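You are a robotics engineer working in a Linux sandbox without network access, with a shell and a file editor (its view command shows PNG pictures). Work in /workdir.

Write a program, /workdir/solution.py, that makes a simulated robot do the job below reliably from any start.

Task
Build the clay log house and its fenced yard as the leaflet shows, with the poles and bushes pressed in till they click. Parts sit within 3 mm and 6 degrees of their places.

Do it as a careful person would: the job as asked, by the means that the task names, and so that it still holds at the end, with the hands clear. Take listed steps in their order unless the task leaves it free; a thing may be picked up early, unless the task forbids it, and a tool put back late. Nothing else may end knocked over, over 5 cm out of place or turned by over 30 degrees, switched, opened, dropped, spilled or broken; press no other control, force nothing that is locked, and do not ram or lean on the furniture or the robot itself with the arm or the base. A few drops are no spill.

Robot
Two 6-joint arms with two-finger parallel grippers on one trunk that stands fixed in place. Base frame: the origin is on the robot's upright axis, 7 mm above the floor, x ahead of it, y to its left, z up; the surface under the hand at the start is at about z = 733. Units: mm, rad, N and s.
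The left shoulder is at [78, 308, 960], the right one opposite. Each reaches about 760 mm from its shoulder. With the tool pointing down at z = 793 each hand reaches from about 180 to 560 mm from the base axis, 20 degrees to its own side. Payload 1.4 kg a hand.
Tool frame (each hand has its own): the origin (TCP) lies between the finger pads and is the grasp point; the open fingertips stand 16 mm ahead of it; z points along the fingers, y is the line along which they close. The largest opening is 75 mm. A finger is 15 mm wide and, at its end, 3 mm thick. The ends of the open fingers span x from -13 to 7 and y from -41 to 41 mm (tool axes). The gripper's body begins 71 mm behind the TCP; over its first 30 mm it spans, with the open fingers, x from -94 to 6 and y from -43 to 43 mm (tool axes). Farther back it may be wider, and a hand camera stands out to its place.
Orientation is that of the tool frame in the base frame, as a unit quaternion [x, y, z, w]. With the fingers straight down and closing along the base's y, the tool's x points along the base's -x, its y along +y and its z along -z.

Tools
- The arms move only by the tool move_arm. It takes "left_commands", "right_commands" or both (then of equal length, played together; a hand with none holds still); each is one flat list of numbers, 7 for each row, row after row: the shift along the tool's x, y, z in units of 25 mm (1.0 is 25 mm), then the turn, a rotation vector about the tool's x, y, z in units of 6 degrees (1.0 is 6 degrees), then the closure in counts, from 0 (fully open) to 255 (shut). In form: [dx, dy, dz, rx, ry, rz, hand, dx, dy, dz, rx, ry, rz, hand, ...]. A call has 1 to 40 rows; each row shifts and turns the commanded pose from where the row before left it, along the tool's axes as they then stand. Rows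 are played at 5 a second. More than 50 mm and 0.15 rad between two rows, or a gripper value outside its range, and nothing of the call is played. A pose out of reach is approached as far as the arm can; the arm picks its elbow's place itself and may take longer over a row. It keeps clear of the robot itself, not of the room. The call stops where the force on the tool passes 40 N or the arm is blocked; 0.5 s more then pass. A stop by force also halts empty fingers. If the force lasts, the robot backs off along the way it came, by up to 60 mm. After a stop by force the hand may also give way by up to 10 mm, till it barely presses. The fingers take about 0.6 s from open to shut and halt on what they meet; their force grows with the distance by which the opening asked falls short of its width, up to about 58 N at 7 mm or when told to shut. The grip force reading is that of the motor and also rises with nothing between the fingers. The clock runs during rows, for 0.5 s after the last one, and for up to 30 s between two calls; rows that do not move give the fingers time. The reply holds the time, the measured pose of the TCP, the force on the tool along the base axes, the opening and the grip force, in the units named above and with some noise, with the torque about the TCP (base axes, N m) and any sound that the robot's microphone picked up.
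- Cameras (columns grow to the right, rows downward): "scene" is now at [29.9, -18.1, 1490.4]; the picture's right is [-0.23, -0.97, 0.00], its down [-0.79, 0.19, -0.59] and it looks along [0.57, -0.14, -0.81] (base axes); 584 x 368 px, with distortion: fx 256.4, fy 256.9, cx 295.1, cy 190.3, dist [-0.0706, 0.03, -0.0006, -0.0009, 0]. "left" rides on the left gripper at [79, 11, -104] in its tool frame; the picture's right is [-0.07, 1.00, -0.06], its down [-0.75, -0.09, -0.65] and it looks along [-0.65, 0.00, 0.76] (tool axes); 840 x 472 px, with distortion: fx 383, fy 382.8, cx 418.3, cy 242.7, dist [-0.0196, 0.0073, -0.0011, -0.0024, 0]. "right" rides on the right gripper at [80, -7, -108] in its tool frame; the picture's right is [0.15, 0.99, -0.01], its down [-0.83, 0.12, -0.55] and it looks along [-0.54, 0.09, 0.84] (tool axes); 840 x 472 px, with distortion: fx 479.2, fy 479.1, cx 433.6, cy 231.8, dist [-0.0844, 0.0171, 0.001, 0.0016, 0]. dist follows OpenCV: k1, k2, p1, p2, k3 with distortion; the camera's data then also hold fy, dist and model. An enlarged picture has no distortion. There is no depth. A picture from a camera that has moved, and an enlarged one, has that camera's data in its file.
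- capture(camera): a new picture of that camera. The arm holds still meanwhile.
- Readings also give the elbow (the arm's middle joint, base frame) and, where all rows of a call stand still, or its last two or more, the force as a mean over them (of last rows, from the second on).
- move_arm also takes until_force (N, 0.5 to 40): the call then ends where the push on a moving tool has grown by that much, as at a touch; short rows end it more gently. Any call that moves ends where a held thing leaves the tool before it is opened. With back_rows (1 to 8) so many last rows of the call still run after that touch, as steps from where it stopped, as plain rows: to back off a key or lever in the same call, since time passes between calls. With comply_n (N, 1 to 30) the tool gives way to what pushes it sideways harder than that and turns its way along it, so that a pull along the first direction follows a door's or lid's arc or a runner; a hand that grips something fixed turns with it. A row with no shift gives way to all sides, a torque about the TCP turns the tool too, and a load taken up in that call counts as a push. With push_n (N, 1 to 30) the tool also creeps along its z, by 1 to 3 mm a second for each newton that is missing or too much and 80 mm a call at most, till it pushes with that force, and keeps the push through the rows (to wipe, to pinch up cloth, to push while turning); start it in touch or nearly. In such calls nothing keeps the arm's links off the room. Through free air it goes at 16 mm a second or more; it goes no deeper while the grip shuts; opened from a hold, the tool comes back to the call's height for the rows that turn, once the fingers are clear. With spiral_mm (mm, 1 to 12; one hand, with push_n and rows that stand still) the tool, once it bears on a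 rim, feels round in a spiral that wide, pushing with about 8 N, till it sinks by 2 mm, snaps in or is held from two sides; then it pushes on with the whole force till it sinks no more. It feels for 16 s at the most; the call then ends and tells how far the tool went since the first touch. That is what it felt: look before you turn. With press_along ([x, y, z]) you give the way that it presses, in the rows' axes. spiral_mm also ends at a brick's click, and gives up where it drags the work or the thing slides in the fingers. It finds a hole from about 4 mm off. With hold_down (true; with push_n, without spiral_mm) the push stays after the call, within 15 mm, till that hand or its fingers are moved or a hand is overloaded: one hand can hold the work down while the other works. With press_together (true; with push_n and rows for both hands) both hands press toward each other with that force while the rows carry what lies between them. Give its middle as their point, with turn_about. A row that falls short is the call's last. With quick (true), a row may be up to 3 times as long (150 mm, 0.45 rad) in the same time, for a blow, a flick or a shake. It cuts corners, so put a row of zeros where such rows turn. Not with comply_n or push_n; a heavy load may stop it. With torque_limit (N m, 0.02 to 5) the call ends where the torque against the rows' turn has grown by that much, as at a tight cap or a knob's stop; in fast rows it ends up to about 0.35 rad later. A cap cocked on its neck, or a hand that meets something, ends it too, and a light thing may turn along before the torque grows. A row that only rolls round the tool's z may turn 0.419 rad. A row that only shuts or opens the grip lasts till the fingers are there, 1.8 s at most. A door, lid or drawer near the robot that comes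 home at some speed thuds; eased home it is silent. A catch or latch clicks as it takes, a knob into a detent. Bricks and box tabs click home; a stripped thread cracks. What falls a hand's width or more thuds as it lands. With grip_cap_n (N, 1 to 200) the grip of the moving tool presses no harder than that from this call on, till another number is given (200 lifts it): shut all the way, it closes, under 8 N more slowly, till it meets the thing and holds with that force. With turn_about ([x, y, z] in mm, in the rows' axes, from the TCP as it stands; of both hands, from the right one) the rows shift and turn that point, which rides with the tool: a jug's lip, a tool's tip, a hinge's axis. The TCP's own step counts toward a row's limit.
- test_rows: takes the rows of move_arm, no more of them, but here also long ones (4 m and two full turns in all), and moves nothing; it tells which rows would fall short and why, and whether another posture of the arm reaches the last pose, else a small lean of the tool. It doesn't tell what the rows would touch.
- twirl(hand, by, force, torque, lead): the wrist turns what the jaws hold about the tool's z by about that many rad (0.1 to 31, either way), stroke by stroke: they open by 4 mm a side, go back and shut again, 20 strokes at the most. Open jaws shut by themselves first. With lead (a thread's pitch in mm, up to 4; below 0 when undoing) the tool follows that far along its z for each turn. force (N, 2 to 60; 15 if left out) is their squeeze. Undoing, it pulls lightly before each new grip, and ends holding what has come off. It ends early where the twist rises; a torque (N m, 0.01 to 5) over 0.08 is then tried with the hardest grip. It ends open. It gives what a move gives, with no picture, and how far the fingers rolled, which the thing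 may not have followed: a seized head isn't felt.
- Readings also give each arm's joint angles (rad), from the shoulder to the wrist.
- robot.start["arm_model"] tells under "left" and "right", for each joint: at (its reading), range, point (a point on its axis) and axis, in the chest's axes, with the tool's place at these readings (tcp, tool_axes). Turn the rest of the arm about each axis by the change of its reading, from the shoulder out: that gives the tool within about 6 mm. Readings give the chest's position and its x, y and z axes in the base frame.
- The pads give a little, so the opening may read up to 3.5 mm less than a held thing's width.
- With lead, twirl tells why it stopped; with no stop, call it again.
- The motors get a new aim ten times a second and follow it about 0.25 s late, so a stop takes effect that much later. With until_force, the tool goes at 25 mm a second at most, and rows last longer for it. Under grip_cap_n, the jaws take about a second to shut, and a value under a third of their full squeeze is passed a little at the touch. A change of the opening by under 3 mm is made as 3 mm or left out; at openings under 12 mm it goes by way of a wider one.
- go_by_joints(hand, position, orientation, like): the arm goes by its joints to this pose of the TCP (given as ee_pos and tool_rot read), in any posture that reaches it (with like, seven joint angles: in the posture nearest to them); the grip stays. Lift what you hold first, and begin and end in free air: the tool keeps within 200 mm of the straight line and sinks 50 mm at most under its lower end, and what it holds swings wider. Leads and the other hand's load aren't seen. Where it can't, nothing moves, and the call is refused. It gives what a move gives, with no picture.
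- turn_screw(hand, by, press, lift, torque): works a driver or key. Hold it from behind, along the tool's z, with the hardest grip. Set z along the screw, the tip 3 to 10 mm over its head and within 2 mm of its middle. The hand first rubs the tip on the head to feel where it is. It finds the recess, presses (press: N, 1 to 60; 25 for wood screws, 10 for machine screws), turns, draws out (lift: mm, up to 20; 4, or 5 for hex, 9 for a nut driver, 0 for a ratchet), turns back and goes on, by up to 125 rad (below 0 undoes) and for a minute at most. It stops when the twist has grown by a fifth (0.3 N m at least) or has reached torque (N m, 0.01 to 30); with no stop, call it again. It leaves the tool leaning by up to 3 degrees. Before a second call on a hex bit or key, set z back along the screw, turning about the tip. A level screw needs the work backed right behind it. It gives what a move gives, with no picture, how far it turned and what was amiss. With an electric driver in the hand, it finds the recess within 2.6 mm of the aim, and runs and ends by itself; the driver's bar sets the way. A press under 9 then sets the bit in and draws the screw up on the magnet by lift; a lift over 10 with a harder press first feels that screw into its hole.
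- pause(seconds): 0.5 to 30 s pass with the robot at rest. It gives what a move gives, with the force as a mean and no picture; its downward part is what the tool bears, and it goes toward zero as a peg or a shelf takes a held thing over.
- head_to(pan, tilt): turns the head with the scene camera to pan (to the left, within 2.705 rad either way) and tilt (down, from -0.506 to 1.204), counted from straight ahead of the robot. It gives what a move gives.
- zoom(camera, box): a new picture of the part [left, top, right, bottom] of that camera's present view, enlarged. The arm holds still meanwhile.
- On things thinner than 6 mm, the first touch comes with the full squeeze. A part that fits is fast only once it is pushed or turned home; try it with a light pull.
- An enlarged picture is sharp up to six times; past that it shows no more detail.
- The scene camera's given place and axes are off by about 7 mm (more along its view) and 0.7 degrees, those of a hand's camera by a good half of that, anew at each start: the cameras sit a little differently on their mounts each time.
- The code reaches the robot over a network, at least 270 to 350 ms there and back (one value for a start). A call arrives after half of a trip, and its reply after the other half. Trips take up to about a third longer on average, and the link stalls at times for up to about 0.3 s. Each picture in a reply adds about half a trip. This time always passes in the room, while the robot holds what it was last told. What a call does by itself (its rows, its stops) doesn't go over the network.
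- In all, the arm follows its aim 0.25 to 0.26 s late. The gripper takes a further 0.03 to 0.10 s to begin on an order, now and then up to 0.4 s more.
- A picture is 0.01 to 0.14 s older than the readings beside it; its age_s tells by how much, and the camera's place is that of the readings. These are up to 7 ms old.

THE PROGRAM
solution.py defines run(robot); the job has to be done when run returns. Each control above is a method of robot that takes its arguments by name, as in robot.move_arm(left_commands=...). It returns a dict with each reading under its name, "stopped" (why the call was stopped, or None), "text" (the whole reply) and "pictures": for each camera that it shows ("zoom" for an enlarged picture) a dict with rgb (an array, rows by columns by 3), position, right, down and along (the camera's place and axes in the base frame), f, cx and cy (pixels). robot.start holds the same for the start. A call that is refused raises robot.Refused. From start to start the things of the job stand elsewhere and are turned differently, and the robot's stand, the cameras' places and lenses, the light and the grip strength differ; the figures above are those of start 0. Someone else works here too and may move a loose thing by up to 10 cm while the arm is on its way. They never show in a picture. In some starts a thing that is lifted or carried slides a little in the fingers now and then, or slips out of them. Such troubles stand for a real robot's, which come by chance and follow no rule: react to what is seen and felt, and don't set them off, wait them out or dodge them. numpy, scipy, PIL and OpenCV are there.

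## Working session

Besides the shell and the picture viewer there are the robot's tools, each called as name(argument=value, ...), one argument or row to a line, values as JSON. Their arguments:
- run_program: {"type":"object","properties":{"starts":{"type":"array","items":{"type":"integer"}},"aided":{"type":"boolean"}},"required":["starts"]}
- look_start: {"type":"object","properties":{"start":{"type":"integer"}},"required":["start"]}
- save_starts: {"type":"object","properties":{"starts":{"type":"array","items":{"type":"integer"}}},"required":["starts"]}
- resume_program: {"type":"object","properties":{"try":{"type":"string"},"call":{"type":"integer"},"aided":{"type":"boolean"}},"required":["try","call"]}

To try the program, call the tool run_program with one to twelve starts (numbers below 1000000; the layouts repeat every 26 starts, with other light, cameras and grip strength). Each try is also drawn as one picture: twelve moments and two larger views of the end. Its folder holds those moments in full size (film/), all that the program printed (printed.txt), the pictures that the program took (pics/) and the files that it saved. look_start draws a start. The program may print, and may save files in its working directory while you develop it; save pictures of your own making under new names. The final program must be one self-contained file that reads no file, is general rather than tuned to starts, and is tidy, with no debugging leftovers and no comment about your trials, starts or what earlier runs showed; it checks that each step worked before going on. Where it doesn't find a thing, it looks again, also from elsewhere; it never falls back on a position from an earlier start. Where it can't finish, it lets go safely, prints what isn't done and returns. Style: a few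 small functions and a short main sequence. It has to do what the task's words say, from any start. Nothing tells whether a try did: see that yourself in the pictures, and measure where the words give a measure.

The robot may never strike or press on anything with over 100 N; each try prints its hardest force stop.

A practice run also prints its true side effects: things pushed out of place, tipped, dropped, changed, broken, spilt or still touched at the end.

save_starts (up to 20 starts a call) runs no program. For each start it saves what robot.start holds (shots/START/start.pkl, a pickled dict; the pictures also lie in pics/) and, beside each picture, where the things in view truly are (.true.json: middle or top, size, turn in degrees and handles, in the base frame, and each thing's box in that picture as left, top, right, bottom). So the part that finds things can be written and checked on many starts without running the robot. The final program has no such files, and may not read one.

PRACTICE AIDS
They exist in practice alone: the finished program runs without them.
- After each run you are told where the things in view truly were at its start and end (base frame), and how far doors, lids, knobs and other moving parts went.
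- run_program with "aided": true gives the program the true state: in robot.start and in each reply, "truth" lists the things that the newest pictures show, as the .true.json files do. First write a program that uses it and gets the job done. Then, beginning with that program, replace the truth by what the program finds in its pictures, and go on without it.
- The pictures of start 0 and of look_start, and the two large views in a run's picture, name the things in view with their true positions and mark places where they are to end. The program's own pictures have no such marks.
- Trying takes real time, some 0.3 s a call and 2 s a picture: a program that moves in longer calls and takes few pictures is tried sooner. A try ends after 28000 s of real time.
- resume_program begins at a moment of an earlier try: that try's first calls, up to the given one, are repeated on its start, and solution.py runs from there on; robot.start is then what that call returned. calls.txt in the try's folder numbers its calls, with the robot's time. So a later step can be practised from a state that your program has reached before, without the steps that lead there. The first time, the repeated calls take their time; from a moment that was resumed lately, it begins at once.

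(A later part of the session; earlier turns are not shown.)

View /workdir/v/a.png

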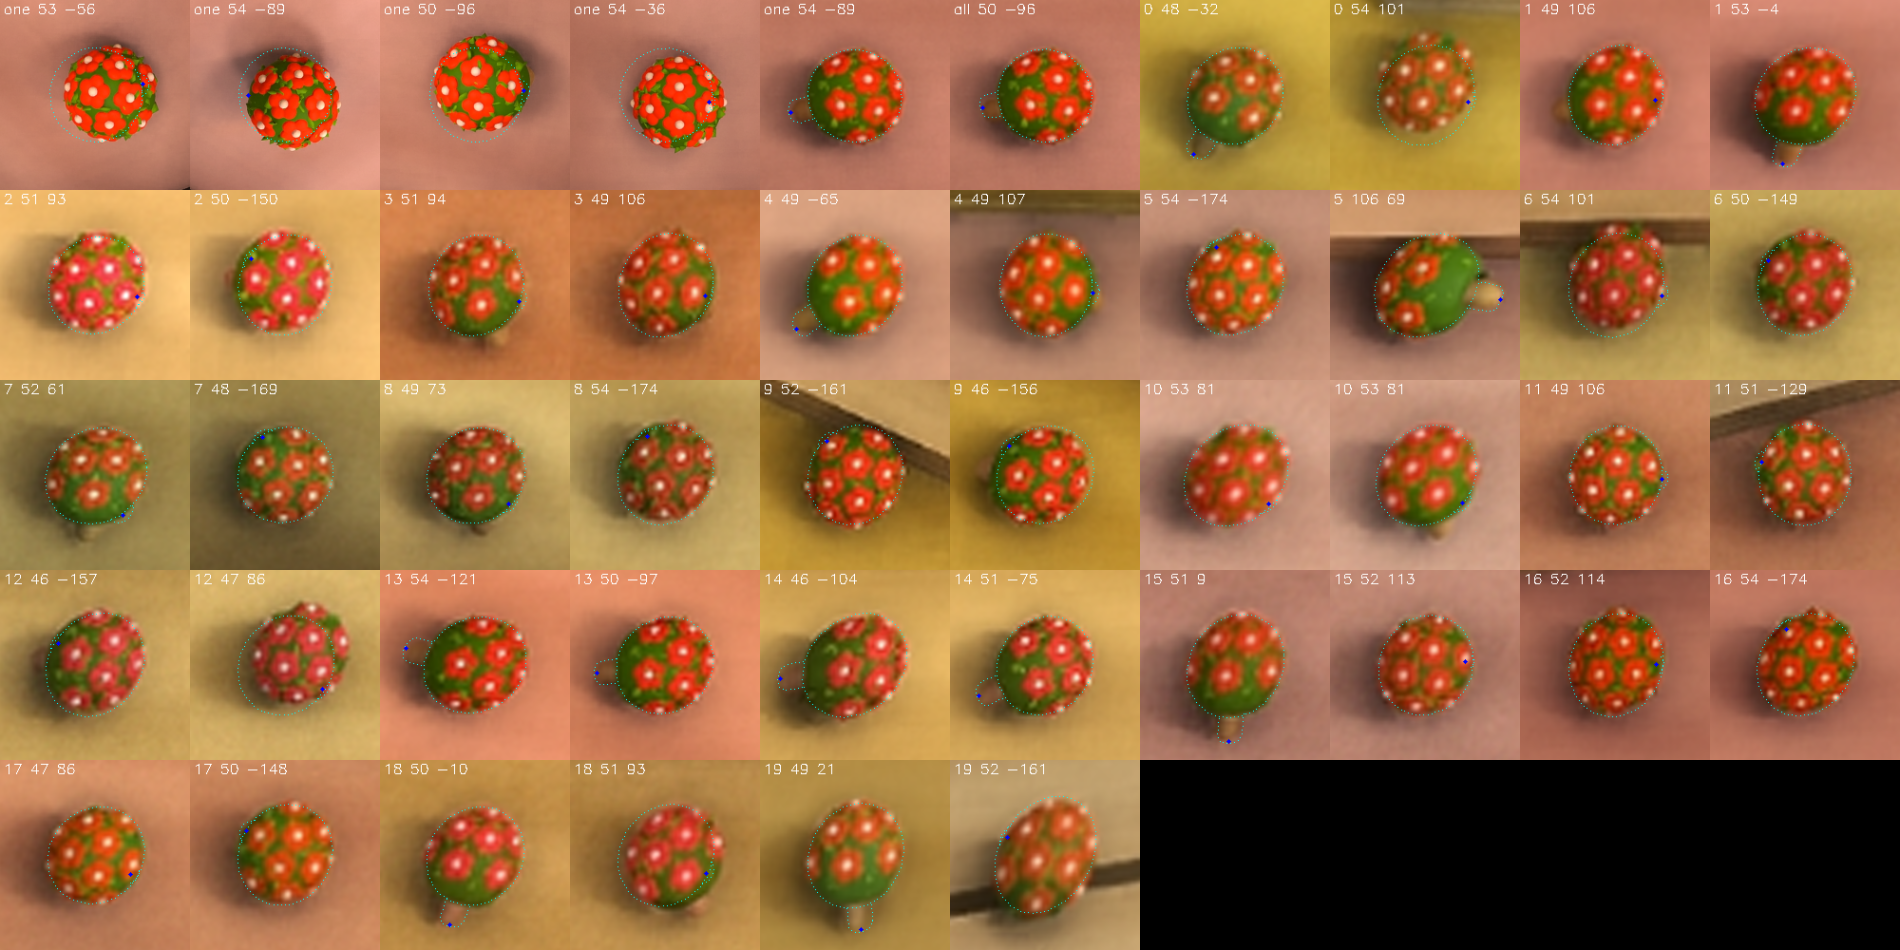

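```bash
cd /workdir && ls && wc -l src/*.py dev/*.py && cat mk.sh && cat src/a_geometry.py src/b_parts.py
```

```text
dev
mk.sh
pics
runs
shots
solution.py
src
start0
tools
v
    76 src/a_geometry.py
   126 src/b_parts.py
   247 src/c_views.py
   138 src/d_outlines.py
   274 src/e_arm.py
   163 src/f_survey.py
   207 src/g_plans.py
   184 src/h_hands.py
    79 src/i_fitting.py
    31 src/j_boards.py
    19 dev/an5.py
    24 dev/an6.py
     6 dev/an7.py
    41 dev/base.py
    21 dev/cal0.py
    70 dev/dbg.py
    19 dev/e1.py
     9 dev/e10.py
    16 dev/e2.py
    15 dev/e3.py
    22 dev/e4.py
    26 dev/e5.py
    17 dev/e6.py
    34 dev/e7.py
    36 dev/e8.py
    41 dev/e9.py
    42 dev/env.py
    53 dev/kin.py
    11 dev/m1.py
     6 dev/m2.py
    21 dev/m3.py
    30 dev/mock.py
    65 dev/reg0.py
    10 dev/t1.py
     6 dev/t10.py
     9 dev/t11.py
    13 dev/t12.py
    35 dev/t13.py
    19 dev/t14.py
    35 dev/t15.py
    27 dev/t2.py
    23 dev/t3.py
    13 dev/t4.py
     8 dev/t5.py
    16 dev/t6.py
    35 dev/t7.py
    14 dev/t8.py
    25 dev/t9.py
     7 dev/v0.py
  2464 total
#!/bin/bash
# mk.sh [run call]
cd /workdir; cat src/*.py ${MAIN:-} dev/dbg.py > solution.py
if [ -n "$1" ]; then echo "RESUME=('$1',$2)" >> solution.py; else echo "RESUME=None" >> solution.py; fi
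python3 -c "compile(open('solution.py').read(),'s','exec')"
"""Builds the clay log house and its fenced yard, in the leaflet's order.

The head camera finds the lawn and the parts. The lawn's speckles then serve as the target that calibrates both
arms and that ties each close picture to the work. One hand carries a part, the other watches it from the side.
Lengths are in mm, joint angles in rad, other angles in degrees. Poses are 4 x 4 matrices.
"""
from collections import Counter
from functools import cached_property, lru_cache
from itertools import chain, product

import cv2
import numpy as np
from numpy.linalg import inv, norm
from scipy.optimize import least_squares
from scipy.spatial.transform import Rotation


class Trouble(Exception):
    """A step did not work out."""


# ---------------------------------------------------------------- poses

def shift(x=0.0, y=0.0, z=0.0):
    pose = np.eye(4)
    pose[:3, 3] = x, y, z
    return pose


def turn(axis, degrees):
    i, j = {'x': (1, 2), 'y': (2, 0), 'z': (0, 1)}[axis]
    pose, angle = np.eye(4), np.radians(degrees)
    pose[i, i] = pose[j, j] = np.cos(angle)
    pose[j, i], pose[i, j] = np.sin(angle), -np.sin(angle)
    return pose


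def twist(vector):
    """The pose that a shift and a rotation vector stand for."""
    pose = shift(*vector[:3])
    pose[:3, :3] = cv2.Rodrigues(np.radians(vector[3:6]))[0]
    return pose


def untwist(pose):
    return np.r_[pose[:3, 3], np.degrees(Rotation.from_matrix(pose[:3, :3]).as_rotvec())]


def apply(pose, points):
    return np.asarray(points, float) @ pose[:3, :3].T + pose[:3, 3]


def nudged(pose, vector):
    """The pose, shifted and turned about its own origin along the outer axes."""
    return shift(*pose[:3, 3]) @ twist(vector) @ shift(*-pose[:3, 3]) @ pose


def difference(pose, other):
    """The nudge that takes other to pose."""
    return np.r_[pose[:3, 3] - other[:3, 3], untwist(pose @ inv(other))[3:]]


def heading(vector):
    return np.degrees(np.arctan2(vector[1], vector[0]))


def upright(pose):
    return shift(*pose[:3, 3]) @ turn('z', heading(pose[:, 0]))


def unit(vectors):
    return vectors / np.maximum(norm(vectors, axis=-1, keepdims=True), 1e-9)


DOWN = turn('y', 180)


# ---------------------------------------------------------------- the parts
# A shape is a list of convex pieces, each given by its corner points. A part's x runs along it, its y through it
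# and its z upward, from the middle of the face on which it sits.

def rod(start, end, radius, cap, flat=1.0):
    """A bar along x or z with rounded ends; flat narrows it across y."""
    start, end = np.array(start, float), np.array(end, float)
    along, angles = unit(end - start), np.radians(np.arange(0, 360, 22.5))
    ring = radius * (np.outer(np.cos(angles), (0, 1, 0)) + flat * np.outer(np.sin(angles), np.cross(along, (0, 1, 0))))
    return np.vstack([tip + sign * along * cap * inset + ring * (1 - cap / radius * lack)
                      for tip, sign in ((start, 1), (end, -1)) for inset, lack in ((0, 0.8), (0.3, 0.27), (0.85, 0))])


def block(xs, ys, zs):
    return np.array(list(product(xs, ys, zs)), float)


def prism(outline, half):
    return np.array([(x, y, z) for x, z in outline for y in (-half, half)], float)


def logs(start, end, *courses):
    return [rod((start, 0, 9 * k + 4.5), (end, 0, 9 * k + 4.5), 5.5, 3.8, 0.85) for k in courses]


def peg(x, length):
    return rod((x, 0, -length), (x, 0, 2), 3, 1.8)


def fence(half, pickets):
    return ([rod((x, 0, 0), (x, 0, 31), 4.5, 3) for x in (-half, half)]
            + [rod((x, 0, 3.5), (x, 0, 27.5), 3.2, 2.8) for x in pickets]
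            + [rod((-half, 0, z), (half, 0, z), 1.8, 1) for z in (10.5, 21.5)])


def gable_top():
    return ([prism([(side * 52, 27), (side * 5.5, 62.5), (side * 5.5, 27)], 5.1) for side in (-1, 1)]
            + [block((-6, 6), (-5, 5), (27, 53))])


def roof_slopes():
    outline = np.array([(60.6, 0), (63, 3.3), (0, 51), (0, 45.7)])
    return [prism(outline * (side, 1), 25)[:, [1, 0, 2]] for side in (-1, 1)]


def roof_moss():
    outline = np.array([(59, 6), (60.5, 8), (5, 49.5), (5, 46.5)])
    verges = [prism(outline * (side, 1), 2.5)[:, [1, 0, 2]] + (22.5, 0, 0) for side in (-1, 1)]
    return [np.vstack([block((-25, 25), (-6, 6), (48, 60)), block((-23, 23), (-4, 4), (62.3,))]), *verges]


def directions(count):
    """Unit vectors, spread evenly from straight up to straight down."""
    up, around = np.linspace(1, -1, count), 2.39996 * np.arange(count)
    return np.c_[np.sqrt(1 - up ** 2) * np.cos(around), np.sqrt(1 - up ** 2) * np.sin(around), up]


def patch(x, y, half_x, half_y):
    return block((x - half_x, x + half_x), (y - half_y, y + half_y), (RACK_TOP,))


RACK_TOP, LAWN_THICKNESS = 14, 18
BALL_MIDDLE = shift(z=10.8)
BALL = apply(BALL_MIDDLE, 11.7 * directions(200))
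SLOTS = list(product((-68, 68), (-87, -29, 29, 87)))
WALLS = ('lower side wall', 'window wall', 'plain end wall', 'doorway wall', 'gable')
SHAPES = {  # pieces by their stuff; later ones show in front of earlier ones
    'lower side wall': {'clay': logs(-43, 43, 0, 1, 2) + logs(-27, 27, 3)},
    'window wall': {'clay': logs(-43, 43, 0, 1) + logs(-27, 27, 2)},
    'plain end wall': {'clay': logs(-36, 36, 0, 1, 2) + logs(-52, 52, 3)},
    'doorway wall': {'clay': logs(-36, -11, 0, 1, 2) + logs(11, 36, 0, 1, 2) + logs(-52, 52, 3)},
    'gable': {'clay': logs(-36, 36, 0, 1) + logs(-52, 52, 2) + gable_top()},
    'door': {'dark': [block((-10, 10), (-3, 3), (-8, 26))]},
    'short fence': {'wood': [peg(-19, 8), peg(19, 8)], 'fence': fence(19, [0])},
    'long fence': {'wood': [peg(-36, 8), peg(36, 8)], 'fence': fence(36, [-12, 12])},
    'pole': {'wood': [peg(0, 7)], 'dark': [rod((0, 0, 0), (0, 0, 42), 6, 2.5), rod((0, 0, 40), (0, 0, 60), 6, 4)],
             'fence': [rod((0, 0, 41.5), (0, 0, 48.5), 6.7, 1)]},
    'bush': {'wood': [peg(0, 7)], 'roses': [BALL]},
    'ball': {'roses': [BALL]},
    'beam': {'wood': [rod((-47.5, 0, 5), (47.5, 0, 5), 5, 1)]},
    'roof half': {'tile': roof_slopes(), 'moss': roof_moss()},
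    'wall rack': {'wood': [patch(0, 0, 140, 120)], 'dark': [patch(x, y, 53, 6.2) for x, y in SLOTS]},
    'yard rack': {'wood': [patch(0, 0, 140, 120)],
                  'dark': [patch(78.5, -37.5, 49, 3), patch(25.5, -91.5, 3, 3), patch(90.5, -91.5, 3, 3)]},
    'lawn': {'moss': [block((-95, 95), (-100, 100), (-LAWN_THICKNESS, 0))]},
    'dowel': {'wood': [rod((0, 0, 0), (0, 0, 60), 2, 2)]},
    'table': {'wood': [block((0, 1000), (-900, 900), (-300, 0))]},
    'trunk': {'dark': [block((-100, 165), (-415, 415), (868, 897))]},
    'room wall': {'paint': [block((-700, 700), (0, 500), (-500, 900))]},
}
TONES = {  # least and most redness and brightness, beside the lawn's
    'clay': ((0.7, -0.35), (1.3, 0)), 'fence': ((0.55, -0.2), (1.1, 0.3)), 'dark': ((0.45, -0.6), (1, -0.15)),
    'wood': ((0.35, -0.05), (0.75, 0.3)), 'tile': ((0.45, -0.3), (1, 0.1)), 'moss': ((-0.2, -0.2), (0.15, 0.1)),
    'roses': ((0, -0.2), (1.1, 0.15))}
SEATS = {  # where parts stand in the racks
    'wall rack': [(WALLS, shift(x, y, 5)) for x, y in SLOTS],
    'yard rack': [((kind,), shift(x, y, RACK_TOP)) for kind, xs, y in (
        ('long fence', (-85, 20), 15.5), ('door', (108,), 15.5), ('short fence', (-102, -24.5), -39),
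        ('pole', (-99, -44), -91.5)) for x in xs],
}



def pair(x, y, z=0, yaw=0):
    return [shift(side * x, y, z) @ turn('z', yaw) for side in (-1, 1)]


STEPS = [  # the leaflet's steps: each part with its place on the lawn
    [('lower side wall', place) for place in pair(42, 38, 0, 90)],
    [('door', shift(0, 5))],
    [('doorway wall', shift(0, 5)), ('plain end wall', shift(0, 71))],
    [('short fence', place) for place in pair(43, -86)] + [('long fence', place) for place in pair(82, -12, 0, 90)],
    [('bush', place) for place in pair(42, -48)] + [('pole', place) for place in pair(82, 84)],
    [('window wall', place) for place in pair(42, 38, 36, 90)],
    [('gable', shift(0, y, 36)) for y in (5, 71)],
    [('beam', shift(0, 38, 89) @ turn('z', 90))],
    [('roof half', shift(0, 38 + side * 25.3, 58) @ turn('z', side * 90)) for side in (-1, 1)],
]
KIT = [kind for step in STEPS for kind, _ in step]
RESTS = {  # how a part may lie on a flat top, and the turns in which to look for it
    'roof half': [(np.eye(4), range(0, 360, 8))],
    **{kind: [(np.eye(4), range(0, 180, 4))] for kind in WALLS},
    'beam': [(np.eye(4), range(0, 180, 3))],
    'bush': [(np.eye(4), [0])],
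}
```

```bash
cd /workdir && cat src/c_views.py src/d_outlines.py
```

```text
# ---------------------------------------------------------------- pictures

class View:
    """A picture without distortion, with its lens matrix and its camera's pose."""

    def __init__(self, rgb, lens, pose):
        self.rgb, self.lens, self.pose = rgb, lens, pose
        self.cover = None

    @cached_property
    def colours(self):
        """Redness, blueness and, with less weight, brightness; shade changes them little."""
        return np.log(blur(self.rgb, 0.6) + 12) @ np.float32([[1, -1, 0], [0, -0.7, 0.7], [0.15, 0.2, 0.05]]).T

    def mask(self, pieces):
        image = np.zeros(self.rgb.shape[:2], np.uint8)
        for piece in pieces:
            if apply(inv(self.pose), piece)[:, 2].min() > 5:
                cv2.fillConvexPoly(image, cv2.convexHull(self.project(piece).round().astype(np.int32)), 1)
        return image

    def hide(self, pieces):
        """Marks what other things take up of the picture."""
        self.cover = cv2.dilate(self.mask(pieces), np.ones((5, 5)))

    def project(self, points):
        rays = apply(inv(self.pose), points) @ self.lens.T
        return rays[..., :2] / np.maximum(rays[..., 2:], 5)

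    def ray(self, pixels):
        pixels = np.asarray(pixels, float)
        return unit(np.insert(pixels, 2, 1, -1) @ inv(self.lens).T @ self.pose[:3, :3].T)

    def ground(self, pixels, height):
        rays = self.ray(pixels)
        return self.pose[:3, 3] + rays * (height - self.pose[2, 3]) / np.minimum(rays[..., 2:], -0.01)

    def scale(self, point):
        """Pixels to the mm at a point."""
        return self.lens[0, 0] / max(apply(inv(self.pose), point)[2], 20)

    def flat(self, plane, half, step):
        """The picture laid onto a square of a plane, and the map from there to its own pixels."""
        grid = [[step, 0, -half], [0, step, -half], [0, 0, 1]]
        mapping = self.lens @ (inv(self.pose) @ plane)[:3, [0, 1, 3]] @ grid
        size = round(2 * half / step) + 1
        flags = cv2.INTER_LINEAR | cv2.WARP_INVERSE_MAP
        return cv2.warpPerspective(self.rgb, mapping, (size, size), flags=flags), mapping

    def locate(self, points, pixels, guess, level):
        """The pose, near a guess, of a board whose points show at these pixels; it lies about like the pose level."""
        def misfits(change):
            pose = guess @ twist(change)
            return np.r_[(self.project(apply(pose, points)) - pixels).ravel(), 100 * pose[:3, 2] @ level[:3, :2]]

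        return guess @ twist(least_squares(misfits, np.zeros(6), loss='soft_l1').x)


def as_view(picture):
    pose = shift(*picture['position'])
    pose[:3, :3] = Rotation.from_matrix(np.c_[picture['right'], picture['down'], picture['along']]).as_matrix()
    lens = np.array([[picture['f'], 0, picture['cx']], [0, picture['f'], picture['cy']], [0, 0, 1]])
    return View(picture['rgb'], lens, pose)


def enlarge(robot, camera, whole, point, times):
    """A new picture round a point, so many times larger than the camera's whole view."""
    size = np.array(robot.start['pictures'][camera]['rgb'].shape[1::-1])
    half = size / 2 / np.clip(times, 1, 6)
    middle = np.clip(whole.project(point), half, size - half)
    box = np.r_[middle - half, middle + half].round(2).tolist()
    return as_view(robot.zoom(camera=camera, box=box)['pictures']['zoom'])


def blur(image, sigma):
    return cv2.GaussianBlur(image.astype(np.float32), (0, 0), sigma)


def sample(image, pixels, outside=0):
    pixels = np.asarray(pixels, np.float32)
    values = cv2.remap(image, pixels.reshape(len(pixels), -1, 2), None, cv2.INTER_LINEAR, borderValue=outside)
    return values.reshape(pixels.shape[:-1] + image.shape[2:])


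def summit(scores):
    """Column and row of the highest score, to a fraction of a pixel."""
    inner = scores[1:-1, 1:-1]
    row, column = np.add(np.unravel_index(inner.argmax(), inner.shape), 1)
    before, top, after = np.c_[scores[row, column - 1:column + 2], scores[row - 1:row + 2, column]]
    return [column, row] + vertex(before, top, after)


def vertex(before, top, after):
    return np.clip((before - after) / (2 * np.minimum(before - 2 * top + after, -1e-6)), -1, 1)


def through(mapping, pixels):
    return cv2.perspectiveTransform(np.array([pixels], float), mapping)[0]


class Head:
    """The scene camera."""

    def __init__(self, robot):
        self.robot, self.correction = robot, np.eye(4)
        robot.head_to(pan=0, tilt=1.05)
        self.whole = self.overview()

    def overview(self):
        rows, columns = self.robot.start['pictures']['scene']['rgb'].shape[:2]
        return as_view(self.robot.zoom(camera='scene', box=[0, 0, columns, rows])['pictures']['zoom'])

    def look(self, point, times):
        view = enlarge(self.robot, 'scene', self.whole, point, times)
        view.pose = self.correction @ view.pose
        return view

    def survey(self, height):
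        """The table as if seen straight from above, at 1 mm a pixel, pieced together from enlarged pictures."""
        whole = self.overview()
        whole.pose = self.correction @ whole.pose
        x, y, z = whole.pose[:3, 3]
        lens = np.array([[z - height, 0, 800 - y], [0, z - height, 880 - x], [0, 0, 1]])
        plan = View(None, lens, shift(x, y, z) @ turn('z', 90) @ DOWN)
        wide, _ = repaint(whole, plan)
        plan.rgb, best = wide.copy(), 0
        for ahead, left in product((270, 500, 720), (-520, -160, 200, 560)):
            tile, margin = repaint(self.look((ahead, left, height), 4), plan)
            tile = np.dstack([matched(tile[..., k], wide[..., k], margin > 8) for k in range(3)])
            plan.rgb[margin > best] = tile[margin > best]
            best = np.maximum(best, margin)
        return plan


def repaint(view, plan):
    """A picture turned into the plan's, and how far each pixel lies from its border."""
    mapping = view.lens @ view.pose[:3, :3].T @ plan.pose[:3, :3] @ inv(plan.lens)
    margin = cv2.distanceTransform(np.pad(np.ones(np.subtract(view.rgb.shape[:2], 4), np.uint8), 2), cv2.DIST_C, 3)
    flags = cv2.INTER_LINEAR | cv2.WARP_INVERSE_MAP
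    return [cv2.warpPerspective(image, mapping, (1520, 730), flags=flags) for image in (view.rgb, margin)]


def matched(channel, model, where):
    """A colour channel, exposed like the model's."""
    gain = np.median((model[where] + 1.0) / (channel[where] + 1.0))
    return np.clip(channel * gain, 0, 255).astype(np.uint8)


# ---------------------------------------------------------------- the lawn

HOLES = np.array([(side * x, y, 0.0) for side in (-1, 1)
                  for x, y in ((62, -86), (24, -86), (82, -48), (42, -48), (82, 24), (82, 84))])
STONES = np.array([(1.5, -88, 0), (-1.5, -66, 0), (1.5, -44, 0), (-1.5, -22, 0)])
DOWELS = np.array([(x, y, 0.0) for x in (-42, 42) for y in (5, 71)])
GRAIN = 0.4  # mm a pixel in maps of the lawn


def speckles(rgb):
    light = np.log(rgb[..., :2].sum(2) + 20.0)
    return np.clip(blur(light, 0.8) - blur(light, 3), -0.15, 0.15)


def spot_lawn(view):
    """Roughly where the lawn's top is: the greenest square, with its stones to the front."""
    plane, half, step = shift(450, 0, 755), 400, 2
    rgb = view.flat(plane, half, step)[0] + 10.0
    green = blur(np.log(rgb[..., 1] / rgb[..., 0]) + 0.3 * np.log(rgb[..., 1] / rgb[..., 2]), 1.5)
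    _, level, _, (column, row) = cv2.minMaxLoc(cv2.blur(green, (75, 75)))
    mask = (green > (level + np.median(green)) / 2).astype(np.uint8)
    labels = cv2.connectedComponents(cv2.morphologyEx(mask, cv2.MORPH_OPEN, np.ones((9, 9))))[1]
    counts = np.bincount(labels[max(row - 30, 0):row + 30, max(column - 30, 0):column + 30].ravel(), minlength=2)
    middle, size, angle = cv2.minAreaRect(np.argwhere(labels == counts[1:].argmax() + 1)[:, ::-1])
    if not 160 < step * min(size) <= step * max(size) < 250:
        raise Trouble('the lawn is not in sight')
    poses = [plane @ shift(*np.multiply(middle, step) - half) @ turn('z', angle + k) for k in (0, 90, 180, 270)]
    spots = [((apply(inv(plane) @ pose, STONES) + half) / step).round().astype(int) for pose in poses]
    return poses[np.argmin([green[at[:, 1], at[:, 0]].mean() for at in spots])]


class Lawn:
    """The lawn's pose, and the pattern of its grass by which any picture of it is located."""

    def __init__(self, head):
        self.pose = spot_lawn(head.whole)
        view = head.look(self.pose[:3, 3], 5.5)
        self.pose = spot_lawn(view)
        for reach in (20, 6, 3):
            self.pose = self.by_holes(view, reach)
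        self.pattern = speckles(view.flat(self.pose, 100, GRAIN)[0])

    def move_to(self, pose):
        self.pose = shift(z=(self.pose - pose)[2, 3]) @ upright(pose)

    def by_holes(self, view, reach):
        rgb, mapping = view.flat(self.pose, 120, GRAIN)
        shade = np.clip(rgb[..., 1] / cv2.medianBlur(rgb[..., 1], 51).clip(1), 0.45, 0.9).astype(np.float32)
        hole = blur(np.hypot(*np.mgrid[-14:15, -14:15]) > 3.35 / GRAIN, 1)
        scores = cv2.matchTemplate(shade, hole, cv2.TM_CCOEFF_NORMED)
        corners = ((HOLES[:, :2] + 120) / GRAIN).round().astype(int) - 14 - reach
        found = [summit(scores[j:j + 2 * reach + 1, i:i + 2 * reach + 1]) + (i + 14, j + 14) for i, j in corners]
        pose = self.agreed(view, HOLES, found, mapping, self.pose, 3, 7)
        if pose is None:
            raise Trouble("the lawn's holes are not in sight")
        return pose

    def agreed(self, view, points, found, mapping, guess, slack, quorum):
        """The pose on which most of the matches agree, or None."""
        if len(points) < quorum:
            return None
        points, found = np.array(points, float), np.array(found, float)
        good = cv2.findHomography(points[:, :2] / GRAIN, found, cv2.RANSAC, slack, maxIters=5000)[1].ravel() > 0
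        if good.sum() < quorum or np.linalg.eigvalsh(np.cov(points[good, :2].T))[0] < 40:
            return None
        return view.locate(points[good], through(mapping, found[good]), guess, self.pose)

    def by_patches(self, view, guess, reach, slack):
        rgb, mapping = view.flat(guess, 100 + reach * GRAIN, GRAIN)
        seen, points, found = speckles(rgb), [], []
        for j, i in product(range(6, 464, 19), range(18, 452, 18)):
            patch = self.pattern[j:j + 33, i:i + 33]
            scores = cv2.matchTemplate(seen[j:j + 33 + 2 * reach, i:i + 33 + 2 * reach], patch, cv2.TM_CCOEFF_NORMED)
            if patch.std() > 0.015 and 0.55 < scores[1:-1, 1:-1].max() < 0.999:
                points.append(((i + 16) * GRAIN - 100, (j + 16) * GRAIN - 100, 0))
                found.append(summit(scores) + (i + 16, j + 16))
        return self.agreed(view, points, found, mapping, guess, slack, 16)

    def by_keypoints(self, view):
        rgb, mapping = view.flat(self.pose, 260, GRAIN)
        sift = cv2.SIFT_create(8000)
        (known, marks), (seen, candidates) = [sift.detectAndCompute((128 + 800 * image).astype(np.uint8), None)
                                              for image in (self.pattern, speckles(rgb))]
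        if len(seen) < 20:
            return None
        pairs = [a for a, b in cv2.BFMatcher().knnMatch(marks, candidates, 2) if a.distance < 0.8 * b.distance]
        points = [(*np.multiply(known[pair.queryIdx].pt, GRAIN) - 100, 0) for pair in pairs]
        return self.agreed(view, points, [seen[pair.trainIdx].pt for pair in pairs], mapping, self.pose, 4, 10)

    def seen_in(self, view):
        """The lawn's pose as this picture has it, or None."""
        pose = self.by_patches(view, self.pose, 20, 2)
        if pose is None:
            pose = self.by_keypoints(view)
        for reach, slack in ((8, 2), (3, 1)):
            pose = None if pose is None else self.by_patches(view, pose, reach, slack)
        return pose


# ---------------------------------------------------------------- finding shapes by their outlines

def pieces_of(kind, pose):
    return [apply(pose, piece) for pieces in SHAPES[kind].values() for piece in pieces]


def outline(view, kind, pose, spacing):
    """Points along a shape's outline in a picture, with their outward directions there and their stuff."""
    stuffs = np.array([k for k, pieces in enumerate(SHAPES[kind].values()) for _ in pieces])
    scale, points, normals, owners, hulls = view.scale(pose[:3, 3]), [], [], [], []
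    for owner, corners in enumerate(pieces_of(kind, pose)):
        pixels = view.project(corners)
        order = cv2.convexHull(pixels.astype(np.float32), returnPoints=False).ravel()
        sides = pixels[np.roll(order, -1)] - pixels[order]
        run = np.cumsum([0, *norm(sides, axis=1)])
        share, side = np.modf(np.interp(np.arange(1e-3, run[-1], spacing * scale), run, range(len(run))))
        side, outward = side.astype(int), unit(sides[:, ::-1] * (1, -1))
        start, end = corners[order[side]], corners[np.roll(order, -1)[side]]
        points.append(start + share[:, None] * (end - start))
        normals.append(outward[side])
        owners += [owner] * len(side)
        hulls.append((outward, (outward * pixels[order]).sum(1)))
    points, normals, owners = np.vstack(points), np.vstack(normals), np.array(owners)
    beside, free = view.project(points) + 0.8 * scale * normals, np.ones(len(points), bool)
    for owner, (outward, levels) in enumerate(hulls):
        free &= ((beside @ outward.T - levels).max(1) > 0.1 * scale) | (stuffs[owners] > stuffs[owner])
    return points[free], normals[free], stuffs[owners[free]]


@lru_cache(4)
def edge_field(view, shrink, pixel):
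    """The direction of the edge at each pixel of the shrunken picture, as a vector at the doubled angle."""
    colours = blur(cv2.resize(view.colours, None, fx=shrink, fy=shrink, interpolation=cv2.INTER_AREA), 0.6)
    down, right = np.gradient(colours, pixel, axis=(0, 1))
    field = np.dstack([(right ** 2 - down ** 2).sum(2), 2 * (right * down).sum(2)])
    field /= (right ** 2 + down ** 2).sum(2, keepdims=True) + 0.018 ** 2
    return field.astype(np.float32)


def search(view, kind, poses, reach, pixel=1.5):
    """Slides the outline from each pose by up to so many mm; gives the best scores with their poses, best first."""
    shrink = 1 / pixel / view.scale(poses[0][:3, 3])
    field, steps, found = edge_field(view, shrink, pixel).copy(), int(reach / pixel) + 1, []
    field[cv2.resize(view.cover, field.shape[1::-1]) > 0] = 0
    for pose in poses:
        points, normals, _ = outline(view, kind, pose, pixel)
        pixels = (view.project(points) * shrink + (shrink - 1) / 2).round().astype(int)
        low, size = pixels.min(0), np.ptp(pixels, axis=0) + 1
        template = np.zeros((size[1], size[0], 2), np.float32)
        np.add.at(template, tuple((pixels - low).T[::-1]), np.c_[normals ** 2 @ (1, -1), 2 * normals.prod(1)])
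        start = np.clip(low - steps, -size // 2, field.shape[1::-1])
        span = np.maximum(np.minimum(low + steps, field.shape[1::-1] - size // 2) - start, 2) + size
        window = cv2.warpAffine(field, np.c_[np.eye(2), -start], span.tolist(), flags=cv2.INTER_NEAREST)
        scores = cv2.matchTemplate(window, template, cv2.TM_CCORR) / len(points)
        middle = points.mean(0)
        moved = view.ground(view.project(middle) + (start + summit(scores) - low) / shrink, middle[2])
        found.append((scores.max(), shift(*moved - middle) @ pose))
    return sorted(found, key=lambda entry: -entry[0])


def edges_near(view, kind, pose, floor, reach):
    """For each point of the visible outline, how far outside it the shape's colour ends, and how clearly."""
    scale = view.scale(pose[:3, 3])
    points, normals, stuffs = outline(view, kind, pose, 1.2)
    pixels = view.project(points)
    free = (points[:, 2] > floor) & (sample(view.cover, pixels + normals * scale, 1) == 0)
    points, normals, stuffs, pixels = points[free], normals[free], stuffs[free], pixels[free]
    if len(points) == 0:
        return points, normals, np.zeros(0), np.zeros(0)
    step = max(0.2, 0.5 / scale)
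    count = int(reach / step) + 5
    offsets = step * np.arange(-count, count + 1)
    profiles = sample(view.colours, pixels[:, None] + scale * offsets[:, None] * normals[:, None])
    unlike = np.zeros(profiles.shape[:2])
    for stuff in set(stuffs):
        own = profiles[stuffs == stuff]
        inner = own[:, abs(offsets + 1.5).argmin()]
        tones = np.array_split(inner[inner[:, 0].argsort()], 3 if list(SHAPES[kind])[stuff] == 'roses' else 1)
        unlike[stuffs == stuff] = np.min([norm(own - np.median(tone, 0), axis=2) for tone in tones if len(tone)], 0)
    rise = unlike[:, 5:-1] - unlike[:, 1:-5]
    before, top, after = rise[:, :-2], rise[:, 1:-1].clip(0), rise[:, 2:]
    clear = (top >= np.maximum(before, after)) * top / (top + 0.08) / (1 + (unlike[:, :-8] / 0.4) ** 2)
    best = np.arange(len(points)), (clear / (1 + (offsets[4:-4] / reach) ** 2)).argmax(1)
    return points, normals, offsets[4:-4][best[1]] + step * vertex(before[best], top[best], after[best]), clear[best]


def fit(views, kind, guess, spread, floor=0, reaches=(4, 3, 2, 1.5)):
    """The pose that best suits the pictures and a guess with this spread, and how much of the outline shows."""
    pose, firmness = guess, np.diag(1.0 / np.square(spread))
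    for reach in reaches:
        slopes, offsets, clear = [], [], []
        for view in views:
            points, normals, gaps, strengths = edges_near(view, kind, pose, floor, reach)
            own = apply(inv(pose), points)
            moves = [view.project(apply(pose @ twist(0.01 * axis), own)) - view.project(points) for axis in np.eye(6)]
            slopes.append((moves * normals).sum(2).T / 0.01 / view.scale(pose[:3, 3]))
            offsets.append(gaps)
            clear.append(strengths)
        slopes, offsets, clear = np.vstack(slopes), np.concatenate(offsets), np.concatenate(clear)
        change, pull = np.zeros(6), firmness @ untwist(inv(pose) @ guess)
        for slack in reach * np.array([1, 0.5, 0.35, 0.35]):
            weighted = slopes.T * clear / (1 + ((offsets - slopes @ change) / slack) ** 2) ** 2 * 2
            change = np.linalg.solve(weighted @ slopes + firmness, weighted @ offsets + pull)
        pose = pose @ twist(change)
    return (clear * (abs(offsets - slopes @ change) < 1)).sum() / (len(clear) + 10), pose



def stem_evidence(view, poses):
    """How well each of these poses of a bush, all with one middle, explains its stem and its bare underside."""
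    sight = search(view, 'ball', poses[:1], 5, 0.7)[0][1]
    offset, middle, normals = sight @ inv(poses[0]), (sight @ BALL_MIDDLE)[:3, 3], directions(400)
    pixels = view.project(middle + 11.5 * normals)
    shown = (normals @ unit(view.pose[:3, 3] - middle) > 0.35) & (sample(view.cover, pixels, 1) == 0)
    if shown.sum() < 10:
        return np.zeros(len(poses))
    redness = sample(view.colours, pixels[shown])[:, 0]
    chance = np.interp(np.array(poses)[:, :3, 2] @ normals[shown].T, (-0.5, 0.1), (0.04, 0.65))
    scores = 0.25 * np.log(np.where(redness > np.percentile(redness, (3, 97)).mean(), chance, 1 - chance)).sum(1)
    shrink = 1 / 0.8 / view.scale(middle)
    field = edge_field(view, shrink, 0.8)
    for k, pose in enumerate(poses):
        points, outward, stuffs = outline(view, 'bush', offset @ pose, 1)
        pixels = view.project(points)
        edges = sample(field, pixels * shrink + (shrink - 1) / 2) * np.c_[outward ** 2 @ (1, -1), 2 * outward.prod(1)]
        scores[k] += 0.6 * (edges.sum(1) - 0.3)[(stuffs == 0) & (sample(view.cover, pixels, 1) == 0)].sum()
    return scores


def righted(views, pose, tilt, doubt):
    """A bush's pose, turned about its middle as the pictures show it; its axis is expected at a tilt from this one's."""
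    axes = directions(round(40000 / doubt))[:700]
    tilts = np.degrees(np.arccos(axes[:, 2]))
    poses = [pose @ BALL_MIDDLE @ twist([0, 0, 0, *angle * unit(np.cross((0, 0, 1), axis))]) @ inv(BALL_MIDDLE)
             for axis, angle in zip(axes, tilts)]
    scores = sum(stem_evidence(view, poses) for view in views) - 2 * np.log1p(((tilts - tilt) / 8) ** 2)
    return poses[np.where(tilts > tilt - 8, scores, -np.inf).argmax()]
```

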